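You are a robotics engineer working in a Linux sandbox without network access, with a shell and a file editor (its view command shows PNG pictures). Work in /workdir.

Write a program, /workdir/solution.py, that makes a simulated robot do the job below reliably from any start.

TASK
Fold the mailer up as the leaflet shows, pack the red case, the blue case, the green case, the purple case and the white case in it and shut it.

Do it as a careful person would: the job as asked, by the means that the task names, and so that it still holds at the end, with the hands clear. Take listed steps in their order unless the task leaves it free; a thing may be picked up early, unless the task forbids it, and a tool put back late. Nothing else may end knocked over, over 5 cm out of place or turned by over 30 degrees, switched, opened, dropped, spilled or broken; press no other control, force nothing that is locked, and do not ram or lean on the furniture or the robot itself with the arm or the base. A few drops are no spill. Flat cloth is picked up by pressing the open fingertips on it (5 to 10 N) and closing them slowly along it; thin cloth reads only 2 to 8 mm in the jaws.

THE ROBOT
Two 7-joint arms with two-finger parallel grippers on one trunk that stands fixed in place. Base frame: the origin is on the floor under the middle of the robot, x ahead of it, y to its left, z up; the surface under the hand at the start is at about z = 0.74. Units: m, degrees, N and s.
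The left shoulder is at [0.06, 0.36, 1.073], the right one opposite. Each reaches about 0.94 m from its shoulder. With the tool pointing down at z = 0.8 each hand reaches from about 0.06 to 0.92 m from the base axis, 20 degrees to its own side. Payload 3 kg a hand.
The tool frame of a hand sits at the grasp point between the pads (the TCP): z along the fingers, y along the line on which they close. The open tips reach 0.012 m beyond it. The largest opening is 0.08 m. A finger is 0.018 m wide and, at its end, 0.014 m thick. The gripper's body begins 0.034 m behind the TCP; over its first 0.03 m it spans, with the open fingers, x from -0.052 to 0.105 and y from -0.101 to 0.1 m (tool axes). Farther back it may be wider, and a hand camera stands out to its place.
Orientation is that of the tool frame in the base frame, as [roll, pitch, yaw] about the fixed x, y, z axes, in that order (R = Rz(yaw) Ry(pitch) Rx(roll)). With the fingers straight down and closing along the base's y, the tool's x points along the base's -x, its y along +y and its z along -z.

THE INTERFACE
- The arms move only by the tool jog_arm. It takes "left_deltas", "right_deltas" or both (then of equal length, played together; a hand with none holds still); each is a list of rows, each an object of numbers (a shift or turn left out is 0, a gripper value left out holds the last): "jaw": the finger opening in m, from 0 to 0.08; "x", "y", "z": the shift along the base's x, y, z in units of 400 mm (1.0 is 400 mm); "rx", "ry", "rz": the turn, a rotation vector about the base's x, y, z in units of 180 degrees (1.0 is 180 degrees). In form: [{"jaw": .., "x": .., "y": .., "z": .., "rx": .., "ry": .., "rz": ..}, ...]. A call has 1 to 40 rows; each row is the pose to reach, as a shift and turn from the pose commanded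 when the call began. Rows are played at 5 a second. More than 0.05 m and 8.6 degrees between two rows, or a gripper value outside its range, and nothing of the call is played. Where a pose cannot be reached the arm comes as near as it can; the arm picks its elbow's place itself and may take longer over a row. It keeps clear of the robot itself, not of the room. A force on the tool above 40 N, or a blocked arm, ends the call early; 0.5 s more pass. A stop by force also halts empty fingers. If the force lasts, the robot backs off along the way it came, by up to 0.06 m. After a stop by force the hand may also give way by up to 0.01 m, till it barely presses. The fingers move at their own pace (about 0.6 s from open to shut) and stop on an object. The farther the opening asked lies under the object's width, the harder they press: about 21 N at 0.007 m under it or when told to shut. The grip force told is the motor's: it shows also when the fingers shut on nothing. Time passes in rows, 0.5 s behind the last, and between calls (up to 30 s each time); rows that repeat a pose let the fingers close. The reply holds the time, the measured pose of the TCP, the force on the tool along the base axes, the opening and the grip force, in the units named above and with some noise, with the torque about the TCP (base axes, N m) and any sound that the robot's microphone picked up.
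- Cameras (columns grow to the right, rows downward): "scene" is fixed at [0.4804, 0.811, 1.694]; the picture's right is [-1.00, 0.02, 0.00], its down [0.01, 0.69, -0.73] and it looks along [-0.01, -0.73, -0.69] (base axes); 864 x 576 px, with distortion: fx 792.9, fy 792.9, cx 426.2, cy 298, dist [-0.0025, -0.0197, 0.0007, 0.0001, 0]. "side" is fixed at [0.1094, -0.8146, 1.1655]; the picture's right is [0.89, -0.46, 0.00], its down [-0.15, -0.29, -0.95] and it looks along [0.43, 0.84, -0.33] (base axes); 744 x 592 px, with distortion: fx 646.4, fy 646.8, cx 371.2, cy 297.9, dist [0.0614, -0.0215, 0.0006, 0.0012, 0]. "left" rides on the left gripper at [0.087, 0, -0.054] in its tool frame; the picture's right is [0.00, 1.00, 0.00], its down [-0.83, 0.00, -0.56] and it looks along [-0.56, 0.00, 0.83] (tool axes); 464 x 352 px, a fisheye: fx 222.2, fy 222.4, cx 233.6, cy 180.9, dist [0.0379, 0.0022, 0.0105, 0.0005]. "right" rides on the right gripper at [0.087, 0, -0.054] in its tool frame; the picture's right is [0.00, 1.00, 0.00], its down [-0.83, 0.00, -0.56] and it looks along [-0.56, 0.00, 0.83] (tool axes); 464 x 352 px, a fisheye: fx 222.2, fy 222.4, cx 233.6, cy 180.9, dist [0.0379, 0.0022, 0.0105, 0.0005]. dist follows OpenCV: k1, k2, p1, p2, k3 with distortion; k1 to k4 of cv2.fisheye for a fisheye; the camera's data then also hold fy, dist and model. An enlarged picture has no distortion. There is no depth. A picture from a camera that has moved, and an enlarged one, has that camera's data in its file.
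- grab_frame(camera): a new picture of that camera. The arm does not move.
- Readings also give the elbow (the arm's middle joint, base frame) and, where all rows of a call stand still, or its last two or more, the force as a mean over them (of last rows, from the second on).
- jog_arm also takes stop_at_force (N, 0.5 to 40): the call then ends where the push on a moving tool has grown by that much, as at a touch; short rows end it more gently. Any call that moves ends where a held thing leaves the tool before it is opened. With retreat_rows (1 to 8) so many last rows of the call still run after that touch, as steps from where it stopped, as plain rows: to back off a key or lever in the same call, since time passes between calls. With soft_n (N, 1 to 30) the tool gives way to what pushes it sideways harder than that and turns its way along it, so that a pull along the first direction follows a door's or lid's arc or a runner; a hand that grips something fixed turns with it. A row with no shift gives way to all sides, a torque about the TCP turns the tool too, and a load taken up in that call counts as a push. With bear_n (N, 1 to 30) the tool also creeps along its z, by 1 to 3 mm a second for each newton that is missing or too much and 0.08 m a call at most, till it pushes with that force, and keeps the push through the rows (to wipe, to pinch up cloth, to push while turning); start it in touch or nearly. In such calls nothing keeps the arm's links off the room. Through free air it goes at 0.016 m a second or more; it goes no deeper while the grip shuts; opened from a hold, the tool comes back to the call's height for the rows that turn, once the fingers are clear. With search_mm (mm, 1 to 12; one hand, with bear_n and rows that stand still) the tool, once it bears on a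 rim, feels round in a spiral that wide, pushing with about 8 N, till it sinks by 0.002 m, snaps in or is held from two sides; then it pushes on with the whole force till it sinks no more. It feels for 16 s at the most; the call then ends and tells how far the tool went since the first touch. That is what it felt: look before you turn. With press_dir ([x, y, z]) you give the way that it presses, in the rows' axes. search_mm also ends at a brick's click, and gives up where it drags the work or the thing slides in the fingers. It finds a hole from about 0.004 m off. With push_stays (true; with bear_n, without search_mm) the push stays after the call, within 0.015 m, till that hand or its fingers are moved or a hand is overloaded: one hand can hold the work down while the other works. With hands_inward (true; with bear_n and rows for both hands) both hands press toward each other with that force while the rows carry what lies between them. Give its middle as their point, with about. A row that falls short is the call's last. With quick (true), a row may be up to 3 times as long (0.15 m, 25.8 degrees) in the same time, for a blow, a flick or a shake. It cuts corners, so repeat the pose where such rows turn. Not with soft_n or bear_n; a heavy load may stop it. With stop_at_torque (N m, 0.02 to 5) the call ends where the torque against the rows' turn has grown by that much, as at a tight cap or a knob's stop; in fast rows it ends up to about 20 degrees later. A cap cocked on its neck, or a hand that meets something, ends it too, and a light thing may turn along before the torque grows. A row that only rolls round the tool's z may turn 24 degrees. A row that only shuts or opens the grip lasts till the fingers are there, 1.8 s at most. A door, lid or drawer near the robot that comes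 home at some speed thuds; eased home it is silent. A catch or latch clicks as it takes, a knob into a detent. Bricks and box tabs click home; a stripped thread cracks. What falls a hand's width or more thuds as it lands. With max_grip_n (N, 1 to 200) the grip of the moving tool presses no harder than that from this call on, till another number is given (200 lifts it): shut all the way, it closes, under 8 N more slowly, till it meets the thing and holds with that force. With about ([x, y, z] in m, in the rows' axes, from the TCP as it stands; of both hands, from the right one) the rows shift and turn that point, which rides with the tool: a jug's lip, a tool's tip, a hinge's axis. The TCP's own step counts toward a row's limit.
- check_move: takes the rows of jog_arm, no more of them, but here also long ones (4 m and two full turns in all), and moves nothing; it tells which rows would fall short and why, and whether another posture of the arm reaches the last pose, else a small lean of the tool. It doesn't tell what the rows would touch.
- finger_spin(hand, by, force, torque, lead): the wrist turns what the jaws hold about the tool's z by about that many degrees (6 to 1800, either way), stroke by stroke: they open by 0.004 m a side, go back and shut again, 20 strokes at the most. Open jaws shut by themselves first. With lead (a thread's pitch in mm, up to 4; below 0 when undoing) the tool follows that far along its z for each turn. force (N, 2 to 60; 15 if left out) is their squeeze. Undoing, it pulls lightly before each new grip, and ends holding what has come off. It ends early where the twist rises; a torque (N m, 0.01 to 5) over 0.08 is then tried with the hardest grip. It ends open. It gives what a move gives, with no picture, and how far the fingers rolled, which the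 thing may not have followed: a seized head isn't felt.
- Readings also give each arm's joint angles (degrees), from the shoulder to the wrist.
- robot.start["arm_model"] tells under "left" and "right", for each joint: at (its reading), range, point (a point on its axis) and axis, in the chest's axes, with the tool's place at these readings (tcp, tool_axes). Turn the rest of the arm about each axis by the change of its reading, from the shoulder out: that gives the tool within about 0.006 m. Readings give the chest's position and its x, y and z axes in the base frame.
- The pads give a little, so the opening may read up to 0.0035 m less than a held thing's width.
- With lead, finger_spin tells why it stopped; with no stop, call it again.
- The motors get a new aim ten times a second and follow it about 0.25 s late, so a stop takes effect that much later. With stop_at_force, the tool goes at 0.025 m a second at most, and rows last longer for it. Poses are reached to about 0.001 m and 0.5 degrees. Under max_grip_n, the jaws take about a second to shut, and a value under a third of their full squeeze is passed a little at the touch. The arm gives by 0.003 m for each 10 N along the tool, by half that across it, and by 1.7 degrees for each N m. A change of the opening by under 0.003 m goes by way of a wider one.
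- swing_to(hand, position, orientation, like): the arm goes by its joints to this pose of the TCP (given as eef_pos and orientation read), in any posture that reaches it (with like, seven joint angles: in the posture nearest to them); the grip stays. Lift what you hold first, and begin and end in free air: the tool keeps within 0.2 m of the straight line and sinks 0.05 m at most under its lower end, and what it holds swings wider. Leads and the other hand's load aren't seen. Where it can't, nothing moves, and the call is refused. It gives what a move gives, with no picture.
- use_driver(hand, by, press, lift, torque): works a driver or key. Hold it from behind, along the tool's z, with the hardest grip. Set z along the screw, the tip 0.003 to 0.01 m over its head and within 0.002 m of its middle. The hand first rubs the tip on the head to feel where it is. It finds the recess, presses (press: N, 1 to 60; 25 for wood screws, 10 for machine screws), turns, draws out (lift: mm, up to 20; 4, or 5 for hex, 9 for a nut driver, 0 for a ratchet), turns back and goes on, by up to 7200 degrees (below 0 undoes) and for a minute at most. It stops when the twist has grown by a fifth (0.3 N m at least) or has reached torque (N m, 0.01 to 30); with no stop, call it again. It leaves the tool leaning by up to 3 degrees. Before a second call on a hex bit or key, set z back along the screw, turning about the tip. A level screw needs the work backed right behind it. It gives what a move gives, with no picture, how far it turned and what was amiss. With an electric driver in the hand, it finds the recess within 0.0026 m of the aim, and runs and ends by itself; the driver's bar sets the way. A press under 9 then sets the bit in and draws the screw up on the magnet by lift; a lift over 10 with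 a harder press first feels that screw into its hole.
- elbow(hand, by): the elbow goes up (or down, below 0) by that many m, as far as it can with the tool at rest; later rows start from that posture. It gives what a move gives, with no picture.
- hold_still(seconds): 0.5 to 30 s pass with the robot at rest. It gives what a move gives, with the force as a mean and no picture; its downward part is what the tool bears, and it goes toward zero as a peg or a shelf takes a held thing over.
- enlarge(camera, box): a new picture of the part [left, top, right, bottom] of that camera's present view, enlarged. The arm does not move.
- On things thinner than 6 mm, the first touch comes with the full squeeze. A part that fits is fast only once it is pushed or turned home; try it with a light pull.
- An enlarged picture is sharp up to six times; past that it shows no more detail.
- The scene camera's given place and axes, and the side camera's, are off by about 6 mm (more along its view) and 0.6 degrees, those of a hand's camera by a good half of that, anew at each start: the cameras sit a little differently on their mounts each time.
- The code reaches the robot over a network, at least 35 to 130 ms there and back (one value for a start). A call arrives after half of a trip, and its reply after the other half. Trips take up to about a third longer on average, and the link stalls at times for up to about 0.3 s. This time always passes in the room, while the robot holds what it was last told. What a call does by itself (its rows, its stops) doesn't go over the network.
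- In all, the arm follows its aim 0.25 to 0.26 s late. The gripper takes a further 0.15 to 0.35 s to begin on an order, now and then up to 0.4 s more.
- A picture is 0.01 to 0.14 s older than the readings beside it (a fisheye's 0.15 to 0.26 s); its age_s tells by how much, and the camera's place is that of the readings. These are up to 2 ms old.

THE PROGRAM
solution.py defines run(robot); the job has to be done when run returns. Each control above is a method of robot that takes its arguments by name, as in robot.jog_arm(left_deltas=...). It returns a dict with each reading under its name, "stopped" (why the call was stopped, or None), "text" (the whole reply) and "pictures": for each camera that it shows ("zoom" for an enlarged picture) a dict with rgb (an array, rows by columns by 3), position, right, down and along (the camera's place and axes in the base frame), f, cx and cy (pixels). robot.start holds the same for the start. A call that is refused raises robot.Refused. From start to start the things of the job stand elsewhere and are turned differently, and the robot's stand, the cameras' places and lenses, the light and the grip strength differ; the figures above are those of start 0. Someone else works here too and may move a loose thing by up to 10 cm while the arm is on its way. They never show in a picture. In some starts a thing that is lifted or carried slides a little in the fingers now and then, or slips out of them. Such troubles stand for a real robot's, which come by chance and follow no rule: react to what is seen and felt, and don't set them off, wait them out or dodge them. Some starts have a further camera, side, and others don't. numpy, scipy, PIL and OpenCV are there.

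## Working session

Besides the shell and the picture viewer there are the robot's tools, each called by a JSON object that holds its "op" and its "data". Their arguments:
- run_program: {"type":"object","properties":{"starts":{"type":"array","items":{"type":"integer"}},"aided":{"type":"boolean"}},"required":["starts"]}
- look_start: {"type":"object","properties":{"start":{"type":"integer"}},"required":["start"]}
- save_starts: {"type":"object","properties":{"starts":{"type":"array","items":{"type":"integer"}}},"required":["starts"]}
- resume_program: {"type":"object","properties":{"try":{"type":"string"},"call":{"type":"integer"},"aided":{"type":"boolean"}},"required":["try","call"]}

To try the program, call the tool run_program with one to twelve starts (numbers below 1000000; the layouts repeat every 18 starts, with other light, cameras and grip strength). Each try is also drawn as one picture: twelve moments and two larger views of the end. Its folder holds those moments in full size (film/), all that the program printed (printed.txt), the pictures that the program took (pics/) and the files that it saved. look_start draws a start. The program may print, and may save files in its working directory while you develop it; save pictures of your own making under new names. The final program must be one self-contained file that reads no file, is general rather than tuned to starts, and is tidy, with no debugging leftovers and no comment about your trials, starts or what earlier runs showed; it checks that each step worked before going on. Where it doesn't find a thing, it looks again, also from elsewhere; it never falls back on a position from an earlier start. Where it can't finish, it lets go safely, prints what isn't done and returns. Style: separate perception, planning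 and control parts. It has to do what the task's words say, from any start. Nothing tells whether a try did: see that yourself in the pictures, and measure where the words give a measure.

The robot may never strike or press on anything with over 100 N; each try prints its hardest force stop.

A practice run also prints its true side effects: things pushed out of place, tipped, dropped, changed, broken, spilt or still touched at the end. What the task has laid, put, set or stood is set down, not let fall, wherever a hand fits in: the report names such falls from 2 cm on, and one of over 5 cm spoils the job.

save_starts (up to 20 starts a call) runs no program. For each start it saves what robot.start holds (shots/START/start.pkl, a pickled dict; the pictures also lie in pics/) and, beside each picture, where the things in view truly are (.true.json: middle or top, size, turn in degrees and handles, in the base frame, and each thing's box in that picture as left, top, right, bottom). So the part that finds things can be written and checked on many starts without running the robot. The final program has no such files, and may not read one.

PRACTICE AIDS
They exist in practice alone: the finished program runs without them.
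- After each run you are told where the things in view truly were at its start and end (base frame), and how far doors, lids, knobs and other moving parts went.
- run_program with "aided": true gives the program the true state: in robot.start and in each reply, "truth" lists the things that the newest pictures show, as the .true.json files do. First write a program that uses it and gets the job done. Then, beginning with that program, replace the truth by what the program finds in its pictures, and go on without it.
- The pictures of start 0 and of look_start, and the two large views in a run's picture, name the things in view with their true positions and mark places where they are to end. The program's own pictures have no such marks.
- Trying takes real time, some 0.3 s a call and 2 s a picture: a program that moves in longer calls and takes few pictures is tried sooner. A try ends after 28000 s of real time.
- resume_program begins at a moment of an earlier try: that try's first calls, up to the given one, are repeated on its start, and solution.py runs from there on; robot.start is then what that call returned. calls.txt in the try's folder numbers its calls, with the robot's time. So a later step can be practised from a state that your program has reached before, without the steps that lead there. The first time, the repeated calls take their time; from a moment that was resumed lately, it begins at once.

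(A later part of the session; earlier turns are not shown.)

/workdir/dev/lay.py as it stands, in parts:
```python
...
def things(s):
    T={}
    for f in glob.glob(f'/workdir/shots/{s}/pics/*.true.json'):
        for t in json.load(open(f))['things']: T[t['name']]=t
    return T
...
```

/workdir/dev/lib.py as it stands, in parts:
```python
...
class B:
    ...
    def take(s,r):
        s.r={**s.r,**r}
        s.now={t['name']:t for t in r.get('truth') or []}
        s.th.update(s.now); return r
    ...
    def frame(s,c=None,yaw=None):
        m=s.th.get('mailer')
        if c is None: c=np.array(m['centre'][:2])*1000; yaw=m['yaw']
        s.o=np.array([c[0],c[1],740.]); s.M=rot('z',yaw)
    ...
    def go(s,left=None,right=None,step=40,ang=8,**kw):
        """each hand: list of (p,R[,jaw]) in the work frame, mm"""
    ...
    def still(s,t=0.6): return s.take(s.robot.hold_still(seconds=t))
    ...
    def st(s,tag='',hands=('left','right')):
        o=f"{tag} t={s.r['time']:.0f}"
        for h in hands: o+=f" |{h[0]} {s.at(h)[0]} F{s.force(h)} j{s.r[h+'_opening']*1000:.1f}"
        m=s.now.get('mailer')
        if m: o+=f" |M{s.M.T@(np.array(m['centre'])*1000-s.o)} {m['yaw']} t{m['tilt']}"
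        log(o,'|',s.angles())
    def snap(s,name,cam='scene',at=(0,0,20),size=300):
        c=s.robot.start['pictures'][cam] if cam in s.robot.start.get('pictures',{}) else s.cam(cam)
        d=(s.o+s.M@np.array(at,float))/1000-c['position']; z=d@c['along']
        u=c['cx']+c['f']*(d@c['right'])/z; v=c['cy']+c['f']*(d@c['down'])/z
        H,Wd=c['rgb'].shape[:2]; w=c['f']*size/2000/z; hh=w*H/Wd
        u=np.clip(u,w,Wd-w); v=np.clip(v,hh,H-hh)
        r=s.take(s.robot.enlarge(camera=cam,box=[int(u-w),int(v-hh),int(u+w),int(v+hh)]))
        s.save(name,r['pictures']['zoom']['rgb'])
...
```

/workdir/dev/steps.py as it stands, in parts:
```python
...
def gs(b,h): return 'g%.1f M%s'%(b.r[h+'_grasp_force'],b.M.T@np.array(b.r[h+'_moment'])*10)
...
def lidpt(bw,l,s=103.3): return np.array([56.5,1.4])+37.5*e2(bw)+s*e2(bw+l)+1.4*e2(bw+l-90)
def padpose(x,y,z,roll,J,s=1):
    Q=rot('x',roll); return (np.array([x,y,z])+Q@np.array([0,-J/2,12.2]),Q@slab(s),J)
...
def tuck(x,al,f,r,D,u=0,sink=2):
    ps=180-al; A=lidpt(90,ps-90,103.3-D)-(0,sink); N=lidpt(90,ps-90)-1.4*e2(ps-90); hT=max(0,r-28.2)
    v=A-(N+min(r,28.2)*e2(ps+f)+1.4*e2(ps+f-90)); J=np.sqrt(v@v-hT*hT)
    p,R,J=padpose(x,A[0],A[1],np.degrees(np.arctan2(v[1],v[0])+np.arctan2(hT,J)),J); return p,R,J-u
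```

{"op": "resume_program", "data": {"try": "050_start4", "call": 235, "aided": true}}

```text
start 4: the program ran to its end; ended at 504 s after 16 calls; force stops 0; side effects: parcel lid is still touched; parcel flap is still touched; picture: runs/051_start4/film.png
truly, at the start (base frame, m): mailer middle [0.547, 0.011, 0.741], turned -76.0 degrees; red case middle [0.559, 0.287, 0.753], turned -109.0 degrees; mailer inside top [0.549, 0.012, 0.743], turned -76.0 degrees; blue case middle [0.748, 0.236, 0.753], turned 63.0 degrees; green case middle [0.633, 0.238, 0.753], turned -141.0 degrees; purple case middle [0.435, -0.18, 0.753], turned -25.0 degrees; white case middle [0.752, -0.123, 0.753], turned 8.0 degrees; mailer right back ear middle [0.647, -0.083, 0.741], turned to 0.0 degrees (shut 90.0, open 0.0); mailer right side middle [0.575, -0.101, 0.741], turned to 0.0 degrees (shut 90.0, open 0.0); mailer right lid wing middle [0.716, -0.056, 0.741], turned to 0.0 degrees (shut 90.0, open 0.0); wooden cloth tray middle [0.564, -0.32, 0.76], turned -90.0 degrees; mailer right front ear middle [0.501, -0.118, 0.741], turned to 0.0 degrees (shut 90.0, open 0.0); mailer back wall middle [0.621, 0.029, 0.741], turned to -0.0 degrees (shut 90.0, open 0.0); mailer lid middle [0.689, 0.045, 0.741], turned to -0.0 degrees (shut 90.0, open 0.0); casting flask middle [0.734, 0.48, 0.816], turned 90.0 degrees; mailer lid flap middle [0.752, 0.061, 0.741], turned to 0.0 degrees (shut 90.0, open 0.0)
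truly, at the end (base frame, m): mailer middle [0.493, -0.01, 0.741], turned -77.0 degrees; red case middle [0.559, 0.287, 0.753], turned -109.0 degrees; blue case middle [0.748, 0.236, 0.753], turned 63.0 degrees; green case middle [0.633, 0.238, 0.753], turned -141.0 degrees; purple case middle [0.481, -0.154, 0.753], turned -21.0 degrees; white case middle [0.752, -0.123, 0.753], turned 8.0 degrees; mailer right lid wing middle [0.516, -0.096, 0.785], turned to 103.0 degrees (shut 90.0, open 0.0); mailer right side middle [0.515, -0.104, 0.76], turned to 88.2 degrees (shut 90.0, open 0.0); mailer right front ear middle [0.457, -0.094, 0.761], turned to 89.4 degrees (shut 90.0, open 0.0); mailer lid middle [0.503, -0.008, 0.796], turned to 72.3 degrees (shut 90.0, open 0.0); mailer lid flap middle [0.458, -0.018, 0.8], turned to 117.0 degrees (shut 90.0, open 0.0); mailer wall top middle [0.441, -0.022, 0.779], turned to 81.3 degrees (shut 90.0, open 0.0); mailer right back ear middle [0.562, -0.072, 0.76], turned to 89.2 degrees (shut 90.0, open 0.0); mailer inner wall middle [0.445, -0.021, 0.761], turned to 97.5 degrees (shut 90.0, open 0.0); mailer front wall middle [0.438, -0.022, 0.76], turned to 89.2 degrees (shut 90.0, open 0.0); mailer back wall middle [0.549, 0.003, 0.76], turned to 87.2 degrees (shut 90.0, open 0.0)
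truly, parts that move: mailer right back ear turns from 90 (shut) to 0 (open) degrees: 0 at the start, 0 to 90.1 on the way, 89.2 at the end; mailer right side turns from 90 (shut) to 0 (open) degrees: 0 at the start, 0 to 88.3 on the way, 88.2 at the end; mailer right lid wing turns from 90 (shut) to 0 (open) degrees: 0 at the start, 0 to 103 on the way, 103 at the end; mailer right front ear turns from 90 (shut) to 0 (open) degrees: 0 at the start, 0 to 89.4 on the way, 89.4 at the end; mailer back wall turns from 90 (shut) to 0 (open) degrees: -0 at the start, -0 to 90.7 on the way, 87.2 at the end; mailer lid turns from 90 (shut) to 0 (open) degrees: -0 at the start, -0 to 73.1 on the way, 72.3 at the end; mailer lid flap turns from 90 (shut) to 0 (open) degrees: 0 at the start, 0 to 121.4 on the way, 117 at the end; mailer wall top turns from 90 (shut) to 0 (open) degrees: 81.2 at the start, 81.2 to 81.3 on the way, 81.3 at the end
```

```bash
cd /workdir && ./show; tail -16 runs/051*/calls.txt | cut -c1-150 | tr '\n' ';'
```

```text
/workdir/runs/051_start4
start t=490 |l [-191.7  -21.8  128.8] F[-0.7  0.6 -0.9] j0.0 |r [ 62.5 -27.8  68.9] F[ 0.5 -0.2  1.7] j79.9 |M[0. 0. 1.] -76.0 t0 | bw=91 l=73 lf=66 rlw=103
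ready t=492 |r [ 61.1 -30.6  69.2] F[ 0.3 -0.4  1.4] j79.9 |M[-0.7 -2.9  1. ] -77.0 t0 | bw=90 l=64 lf=66 rlw=103
f 62 g3.2 M[ 2.6 -0.   0.2] t=494 |r [ 61.8 -24.7  72.4] F[-0.2  1.2  3.9] j72.1 |M[-0.2 -5.1  1. ] -78.0 t0 | l=62 lf=76 rlw=103
f 74 g3.9 M[ 2.5  0.2 -0.3] t=495 |r [ 61.6 -23.7  69.8] F[ 0.5 -0.6  3. ] j66.6 |M[-0.2 -5.1  1. ] -78.0 t0 | l=62 lf=89 rlw=103
f 86 g3.9 M[ 1.8  0.3 -1.1] t=496 |r [ 61.5 -22.5  67.8] F[ 0.6 -0.   4.3] j61.5 |M[-0.5 -6.1  1. ] -77.0 t0 | l=62 lf=100 rlw=103
f 96 g2.7 M[1.7 0.2 0.1] t=497 |r [ 62.2 -21.5  66.4] F[-0.4  0.5  3.1] j57.5 |M[ 0.5 -6.3  1. ] -77.0 t0 | l=64 lf=108 rlw=103
   ! ['stopped in row 3 (right hand): the held thing left the tool; the commanded pose is now the measured one']
f 106 g2.7 M[ 0.8  0.2 -0.4] t=498 |r [ 62.3 -19.5  66.1] F[-0.6  0.2  0.8] j50.3 |M[ 0.5 -6.3  1. ] -77.0 t0 | l=64 lf=121 rlw=103
al 24 g4.0 M[ 2.7  0.4 -0.5] t=500 |r [ 61.5 -16.7  70.4] F[-0.3  0.1  5.9] j51.0 |M[-0.5 -6.1  1. ] -77.0 t0 | l=63 lf=120 rlw=103
al 22 g4.0 M[ 2.1  0.3 -0.1] t=501 |r [ 61.8 -17.5  69.6] F[0.1 0.4 4.6] j51.0 |M[-0.5 -6.1  1. ] -77.0 t0 | l=66 lf=120 rlw=103
al 19 g4.9 M[ 3.5  0.1 -0.3] t=502 |r [ 61.4 -17.8  68.2] F[ 0.2 -0.7  6.5] j51.0 |M[-0.5 -6.1  1. ] -77.0 t0 | l=68 lf=119 rlw=103
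al 16 g6.1 M[ 4.9  0.6 -0.2] t=503 |r [ 61.5 -18.7  67.3] F[ 0.6 -0.4  8.8] j51.8 |M[-0.5 -6.1  1. ] -77.0 t0 | l=69 lf=118 rlw=103
al 13 g8.4 M[ 6.3  0.6 -0.4] t=504 |r [ 61.4 -19.4  65.3] F[ 0.4  1.  10.5] j52.1 |M[-0.5 -6.1  1. ] -77.0 t0 | l=72 lf=117 rlw=103

236 490.6 s grab_frame;237 492.0 s jog_arm;238 492.1 s grab_frame;239 492.2 s enlarge;240 493.5 s jog_arm;241 494.6 s jog_arm;242 495.8 s jog_arm;243 497.1 s jog_arm;244 498.2 s jog_arm;245 498.3 s enlarge;246 500.0 s jog_arm;247 501.2 s jog_arm;248 502.2 s jog_arm;249 503.2 s jog_arm;250 504.2 s jog_arm;251 504.2 s enlarge;
```

View /workdir/v/m.png

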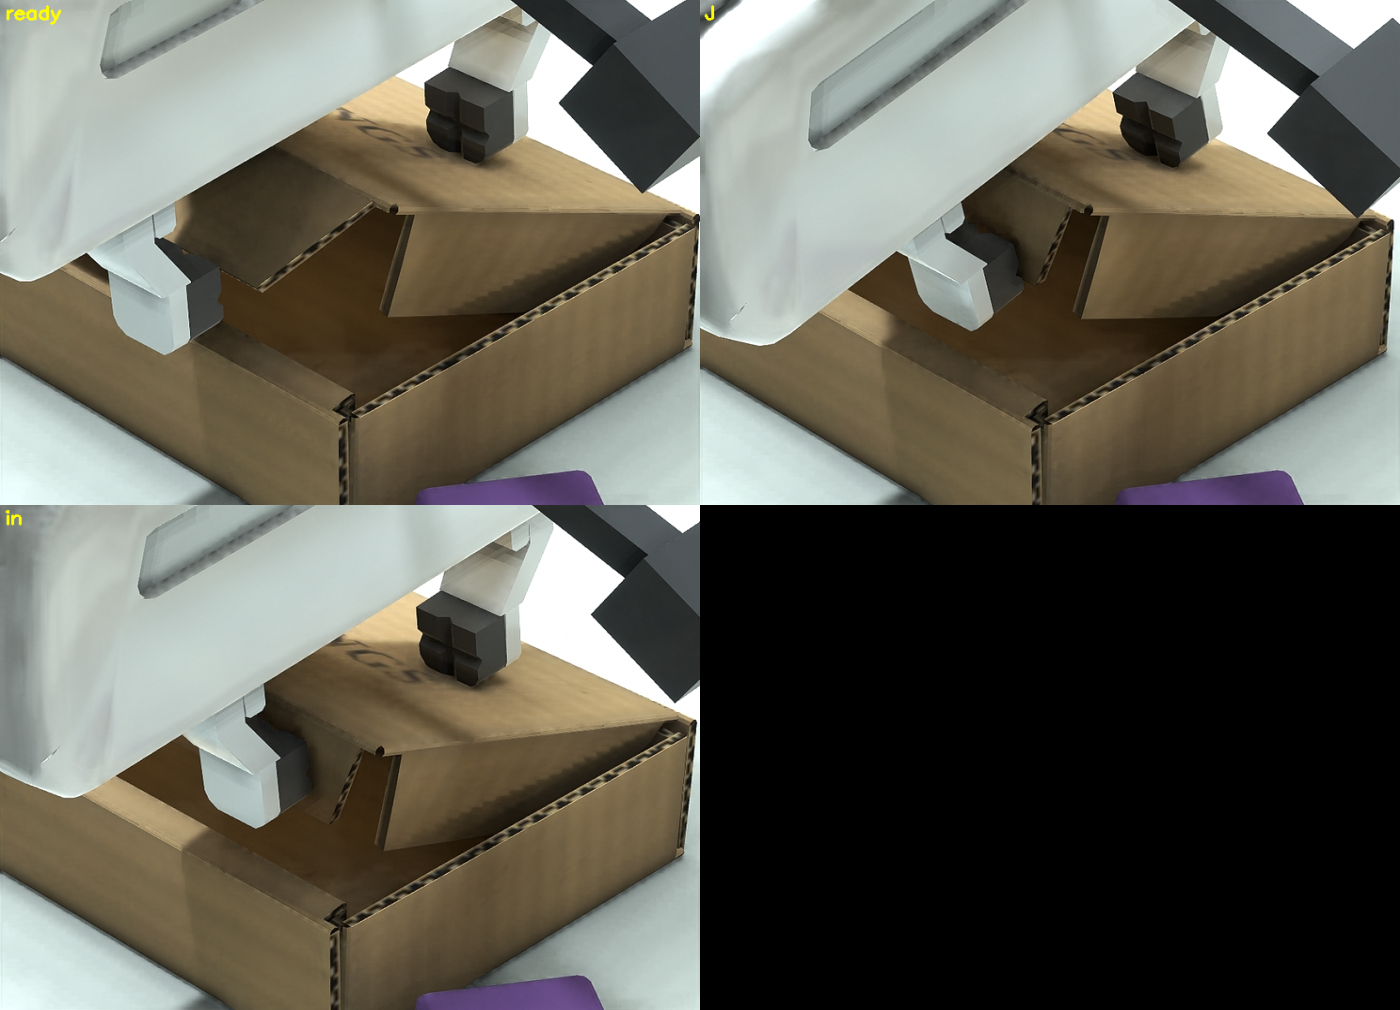

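```bash
cd /workdir && cat > dev/e32.py <<'EOF'
def run(robot):
    b=B(robot); b.take(robot.grab_frame(camera='side')); b.frame(); b.only=['lid','back wall']; b.st('start'); h='right'; x=62; D=57
    for al,r,f in ((15,18,104),(13,17,104),(11,15,103)):
        b.go(right=[tuck(x,al,f,r,D,1,3)]*3,ang=2); b.st('al %d '%al+gs(b,h),[h])
    b.snap('in','side',(60,-30,50),150)
    A=lidpt(90,79,103.3-D)-(0,3)
    b.go(right=[padpose(x,*A,0,64)]*3,ang=3); b.st('open',[h])
    for al in (7,4,1,-1,-3):
        b.go(right=[padpose(x,*(lidpt(90,90-al,103.3-D)-(0,3)),-6,64)]*2,ang=3); b.st('al %d'%al,[h])
    b.snap('down','side',(60,-30,50),150)
    b.go(right=[padpose(x,10,60,-6,64),padpose(x,10,120,0,64)],step=5); b.st('up',[h])
    b.snap('up','side',(0,0,30),300); b.st('up',[h]); b.still(10); b.snap('up','side',(0,0,30),300); b.st('later',[h])
EOF
./mk dev/steps.py dev/e32.py
```

```text
(no output)
```

{"op": "resume_program", "data": {"try": "051_start4", "call": 250, "aided": true}}

```text
start 4: the program ran to its end; ended at 530 s after 17 calls; force stops 0; side effects: none; picture: runs/052_start4/film.png
truly, at the start (base frame, m): mailer middle [0.547, 0.011, 0.741], turned -76.0 degrees; red case middle [0.559, 0.287, 0.753], turned -109.0 degrees; mailer inside top [0.549, 0.012, 0.743], turned -76.0 degrees; blue case middle [0.748, 0.236, 0.753], turned 63.0 degrees; green case middle [0.633, 0.238, 0.753], turned -141.0 degrees; purple case middle [0.435, -0.18, 0.753], turned -25.0 degrees; white case middle [0.752, -0.123, 0.753], turned 8.0 degrees; mailer right back ear middle [0.647, -0.083, 0.741], turned to 0.0 degrees (shut 90.0, open 0.0); mailer right side middle [0.575, -0.101, 0.741], turned to 0.0 degrees (shut 90.0, open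 0.0); mailer right lid wing middle [0.716, -0.056, 0.741], turned to 0.0 degrees (shut 90.0, open 0.0); wooden cloth tray middle [0.564, -0.32, 0.76], turned -90.0 degrees; mailer right front ear middle [0.501, -0.118, 0.741], turned to 0.0 degrees (shut 90.0, open 0.0); mailer back wall middle [0.621, 0.029, 0.741], turned to -0.0 degrees (shut 90.0, open 0.0); mailer lid middle [0.689, 0.045, 0.741], turned to -0.0 degrees (shut 90.0, open 0.0); casting flask middle [0.734, 0.48, 0.816], turned 90.0 degrees; mailer lid flap middle [0.752, 0.061, 0.741], turned to 0.0 degrees (shut 90.0, open 0.0)
truly, at the end (base frame, m): mailer middle [0.492, -0.01, 0.741], turned -77.0 degrees; red case middle [0.559, 0.287, 0.753], turned -109.0 degrees; mailer inside top [0.493, -0.01, 0.743], turned -77.0 degrees; blue case middle [0.748, 0.236, 0.753], turned 63.0 degrees; green case middle [0.633, 0.238, 0.753], turned -141.0 degrees; purple case middle [0.481, -0.154, 0.753], turned -21.0 degrees; white case middle [0.752, -0.123, 0.753], turned 8.0 degrees; mailer right lid wing middle [0.517, -0.096, 0.767], turned to 102.9 degrees (shut 90.0, open 0.0); mailer lid middle [0.499, -0.009, 0.779], turned to 92.9 degrees (shut 90.0, open 0.0); mailer wall top middle [0.439, -0.023, 0.779], turned to 81.3 degrees (shut 90.0, open 0.0); mailer right side middle [0.514, -0.104, 0.76], turned to 89.6 degrees (shut 90.0, open 0.0); mailer lid flap middle [0.448, -0.021, 0.766], turned to 85.7 degrees (shut 90.0, open 0.0); mailer inner wall middle [0.443, -0.022, 0.761], turned to 97.5 degrees (shut 90.0, open 0.0); mailer front wall middle [0.436, -0.023, 0.76], turned to 89.2 degrees (shut 90.0, open 0.0); mailer left lid wing middle [0.476, 0.08, 0.766], turned to 91.9 degrees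 (shut 90.0, open 0.0); mailer left side middle [0.47, 0.084, 0.76], turned to 89.6 degrees (shut 90.0, open 0.0)
truly, parts that move: mailer right back ear turns from 90 (shut) to 0 (open) degrees: 0 at the start, 0 to 90 on the way, 89.1 at the end; mailer right side turns from 90 (shut) to 0 (open) degrees: 0 at the start, 0 to 89.6 on the way, 89.6 at the end; mailer right lid wing turns from 90 (shut) to 0 (open) degrees: 0 at the start, 0 to 103 on the way, 102.9 at the end; mailer right front ear turns from 90 (shut) to 0 (open) degrees: 0 at the start, 0 to 89.5 on the way, 89.5 at the end; mailer back wall turns from 90 (shut) to 0 (open) degrees: -0 at the start, -0 to 90.7 on the way, 88.7 at the end; mailer lid turns from 90 (shut) to 0 (open) degrees: -0 at the start, -0 to 95 on the way, 92.9 at the end; mailer lid flap turns from 90 (shut) to 0 (open) degrees: 0 at the start, 0 to 121.4 on the way, 85.7 at the end; mailer wall top turns from 90 (shut) to 0 (open) degrees: 81.2 at the start, 81.2 to 81.3 on the way, 81.3 at the end
```

```bash
cd /workdir && ./show; tail -18 runs/052*/calls.txt | cut -c1-150 | tr '\n' ';'
```

```text
/workdir/runs/052_start4
start t=504 |l [-190.5  -19.   128.8] F[-0.8  0.6 -0.9] j0.0 |r [ 62.1 -12.2  65.1] F[ 0.5 -0.2 10.2] j52.3 |M[0. 0. 1.] -77.0 t0 | bw=87 llw=92 l=72 lf=117 rlw=103
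al 15 g6.8 M[ 4.5 -0.   0.4] t=506 |r [ 62.5 -17.1  58.1] F[0.3 0.1 7.2] j58.0 |M[0. 0. 1.] -77.0 t0 | bw=89 llw=92 l=82 lf=99 rlw=103
al 13 g7.3 M[4.1 0.4 0. ] t=507 |r [ 62.4 -18.   56.4] F[-1.8 -1.3  8.5] j58.3 |M[0. 0. 1.] -77.0 t0 | bw=90 llw=92 l=83 lf=98 rlw=103
al 11 g7.0 M[ 5.1  0.2 -0.1] t=508 |r [ 62.  -18.1  55.3] F[ 1.5 -1.7  9. ] j58.0 |M[0. 0. 1.] -77.0 t0 | bw=89 llw=92 l=85 lf=96 rlw=103
open t=510 |r [ 62.6 -21.   53.8] F[-0.5  1.3  3.1] j64.2 |M[ 1.  -0.2  1. ] -77.0 t0 | bw=89 l=89 lf=90 rlw=103
al 7 t=511 |r [ 62.2 -20.1  55.4] F[ 1.  -1.   8.7] j64.0 |M[-0.2 -1.   1. ] -77.0 t0 | bw=89 l=92 lf=88 rlw=103
al 4 t=512 |r [ 62.3 -20.1  54. ] F[ 1.3 -0.8  9. ] j64.0 |M[-0.2 -1.   1. ] -77.0 t0 | bw=89 l=94 lf=86 rlw=103
al 1 t=513 |r [ 62.2 -20.2  53.5] F[ 1.3 -1.  13.6] j63.5 |M[-0.2 -1.   1. ] -77.0 t0 | bw=89 l=94 lf=86 rlw=103
al -1 t=514 |r [ 62.2 -19.9  53.1] F[ 1.7 -1.6 17.1] j63.6 |M[-0.2 -1.   1. ] -77.0 t0 | bw=89 l=94 lf=85 rlw=103
al -3 t=515 |r [ 62.  -18.8  52.4] F[ 2.6 -4.2 20.3] j63.4 |M[0. 0. 1.] -77.0 t0 | bw=89 l=95 lf=85 rlw=103
up t=519 |r [ 62.7 -23.7 126.4] F[0.  0.  0.2] j64.0 |M[-0.2 -1.   1. ] -77.0 t0 | llw=92 l=93 lf=86 rlw=103
up t=519 |r [ 62.7 -23.7 126.4] F[0.  0.  0.2] j64.0 |M[-0.2 -1.   1. ] -77.0 t0 | llw=92 l=93 lf=86 rlw=103
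later t=530 |r [ 62.6 -23.6 126.4] F[ 0.4  0.7 -0.2] j64.0 |M[-0.2 -1.   1. ] -77.0 t0 | llw=92 l=93 lf=86 rlw=103

250 504.2 s jog_arm;251 504.2 s grab_frame;252 505.9 s jog_arm;253 507.1 s jog_arm;254 508.3 s jog_arm;255 508.4 s grab_frame;256 508.4 s enlarge;257 509.7 s jog_arm;258 510.9 s jog_arm;259 511.9 s jog_arm;260 512.9 s jog_arm;261 513.9 s jog_arm;262 514.9 s jog_arm;263 515.0 s enlarge;264 519.2 s jog_arm;265 519.3 s enlarge;266 529.9 s hold_still;267 530.0 s enlarge;
```

View /workdir/v/m.png

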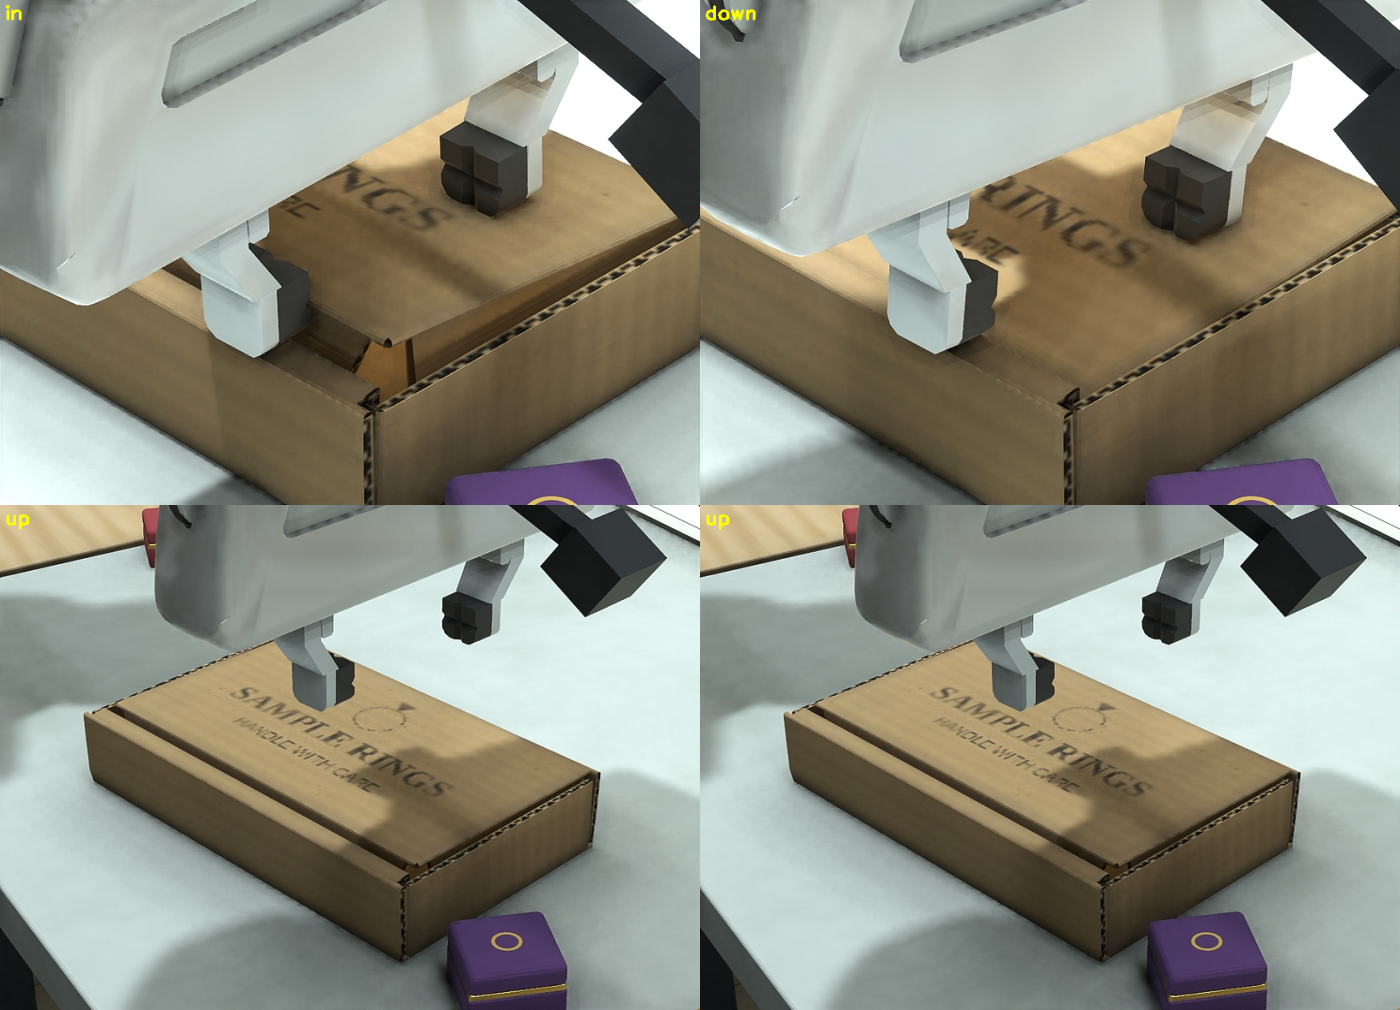

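```bash
cd /workdir && cat dev/lay.py | head -30; python3 - <<'EOF'
import sys; sys.path.insert(0,'dev')
import io,contextlib
with contextlib.redirect_stdout(io.StringIO()):
    from lay import things
import numpy as np
names=set()
for s in range(18):
    T=things(s); names|=set(T)
    g=lambda n: (np.array(T[n]['centre'][:2])*1000).round().astype(int).tolist() if n in T else None
    print(s,'M',g('mailer'),T['mailer']['yaw'],'tray',g('wooden cloth tray'),T.get('wooden cloth tray',{}).get('yaw'),'leaf',g('mailer leaflet'),'flask',g('casting flask'),[g(c+' case') for c in('red','blue','green','purple','white')])
print([n for n in names if not n.startswith('mailer ')])
T=things(4)
for n in T:
    if not n.startswith('mailer ') or 'leaflet' in n: print(n,T[n]['centre'] if 'centre' in T[n] else '',T[n].get('size'))
EOF
```

```text
import json,glob,numpy as np,pickle
def things(s):
    T={}
    for f in glob.glob(f'/workdir/shots/{s}/pics/*.true.json'):
        for t in json.load(open(f))['things']: T[t['name']]=t
    return T
if __name__=='__main__':
  for s in range(18):
    T=things(s); m=T.get('mailer') or T.get('mailer inside'); c=np.array((m.get('centre') or m['top'])[:2])*1000; a=np.radians(m['yaw'])
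    M=np.array([[np.cos(a),-np.sin(a)],[np.sin(a),np.cos(a)]])
    o=f"{s:2d} c{c.round().astype(int)} yaw{m['yaw']:5.0f} "
    for n in ('wooden cloth tray','mailer leaflet','casting flask'):
        o+=f" {n.split()[-1]}{(np.array(T[n]['centre'][:2])*1000).round().astype(int) if n in T else '-'}"
    for n in ('red','blue','green','purple','white'):
        o+=f" {n[0]}{(M.T@(np.array(T[n+' case']['centre'][:2])*1000-c)).round().astype(int) if n+' case' in T else '-'}"
    print(o,[k for k in T if not k.startswith('mailer') and 'case' not in k and k not in('wooden cloth tray','casting flask')])
  print([T for T in [things(s).get('mailer leaflet') for s in range(18)] if T][:2])
  st=pickle.load(open('/workdir/shots/4/start.pkl','rb')); print(st.keys()); print(json.dumps(st['arm_model'],default=lambda x:np.array(x).tolist())[:3000])
0 M [489, -114] -69.0 tray [564, -420] -90.0 leaf None flask [734, 380] [[492, 90], [728, 63], [410, 102], [701, -251], [586, -290]]
1 M [562, 40] -105.0 tray None None leaf None flask None [[412, 189], [744, 205], [631, 214], [650, -189], [568, -203]]
2 M [475, 51] -59.0 tray [564, -320] -90.0 leaf [896, -70] flask [734, 480] [[431, 257], [532, 301], [660, 266], [492, -165], [705, -128]]
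3 M [480, 32] 105.0 tray [564, -420] -90.0 leaf None flask [734, 380] [[535, 220], [721, 57], [665, 140], [594, -278], [696, -177]]
4 M [547, 11] -76.0 tray [564, -320] -90.0 leaf None flask [734, 480] [[559, 287], [748, 236], [633, 238], [435, -180], [752, -123]]
5 M [552, 9] -86.0 tray None None leaf None flask [734, 480] [[735, 208], [522, 197], [445, 223], [451, -190], [516, -168]]
6 M [595, 83] -106.0 tray None None leaf None flask None [[639, 265], [748, 213], [840, 170], [527, -153], [720, -224]]
7 M [642, 82] -83.0 tray [714, -270] -90.0 leaf None flask None [[598, 284], [788, 307], [861, 273], [737, -120], [659, -120]]
8 M [560, 4] -93.0 tray [614, -320] -90.0 leaf None flask None [[526, 244], [679, 157], [730, 242], [584, -189], [769, -176]]
9 M [542, -14] -102.0 tray [614, -370] -90.0 leaf None flask None [[638, 187], [459, 209], [747, 147], [477, -196], [716, -213]]
10 M [600, -54] -79.0 tray [614, -370] -90.0 leaf None flask None [[487, 157], [717, 180], [788, 208], [496, -229], [822, -175]]
11 M [522, 76] -81.0 tray [564, -320] -90.0 leaf None flask None [[466, 261], [572, 262], [798, 266], [413, -193], [659, -174]]
12 M [580, 129] -82.0 tray [614, -270] -90.0 leaf None flask [784, 530] [[713, 365], [800, 303], [501, 311], [652, -107], [755, -65]]
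13 M [659, -95] -107.0 tray [714, -470] -90.0 leaf None flask None [[594, 107], [770, 106], [700, 118], [859, -291], [731, -323]]
14 M [522, -89] -92.0 tray [564, -470] -90.0 leaf None flask [734, 330] [[618, 110], [728, 83], [456, 107], [665, -279], [505, -340]]
15 M [480, 108] -108.0 tray None None leaf None flask [734, 480] [[689, 217], [541, 282], [722, 283], [738, -174], [658, -157]]
16 M [587, 114] -110.0 tray None None leaf None flask None [[630, 307], [557, 307], [817, 286], [726, -135], [830, -117]]
17 M [554, 25] -105.0 tray None None leaf None flask None [[465, 237], [662, 213], [826, 91], [524, -152], [697, -232]]
['purple case', 'casting flask', 'white case', 'blue case', 'wooden cloth tray', 'green case', 'crest ring pattern', 'drilled block', 'claw ring pattern', 'red case', 'mailer']
mailer [0.547, 0.011, 0.741] [0.193, 0.113, 0.003]
red case [0.559, 0.287, 0.753] [0.037, 0.037, 0.026]
blue case [0.748, 0.236, 0.753] [0.037, 0.037, 0.026]
green case [0.633, 0.238, 0.753] [0.037, 0.037, 0.026]
purple case [0.435, -0.18, 0.753] [0.037, 0.037, 0.026]
white case [0.752, -0.123, 0.753] [0.037, 0.037, 0.026]
wooden cloth tray [0.564, -0.32, 0.76] [0.176, 0.348, 0.04]
casting flask [0.734, 0.48, 0.816] [0.102, 0.102, 0.152]
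```

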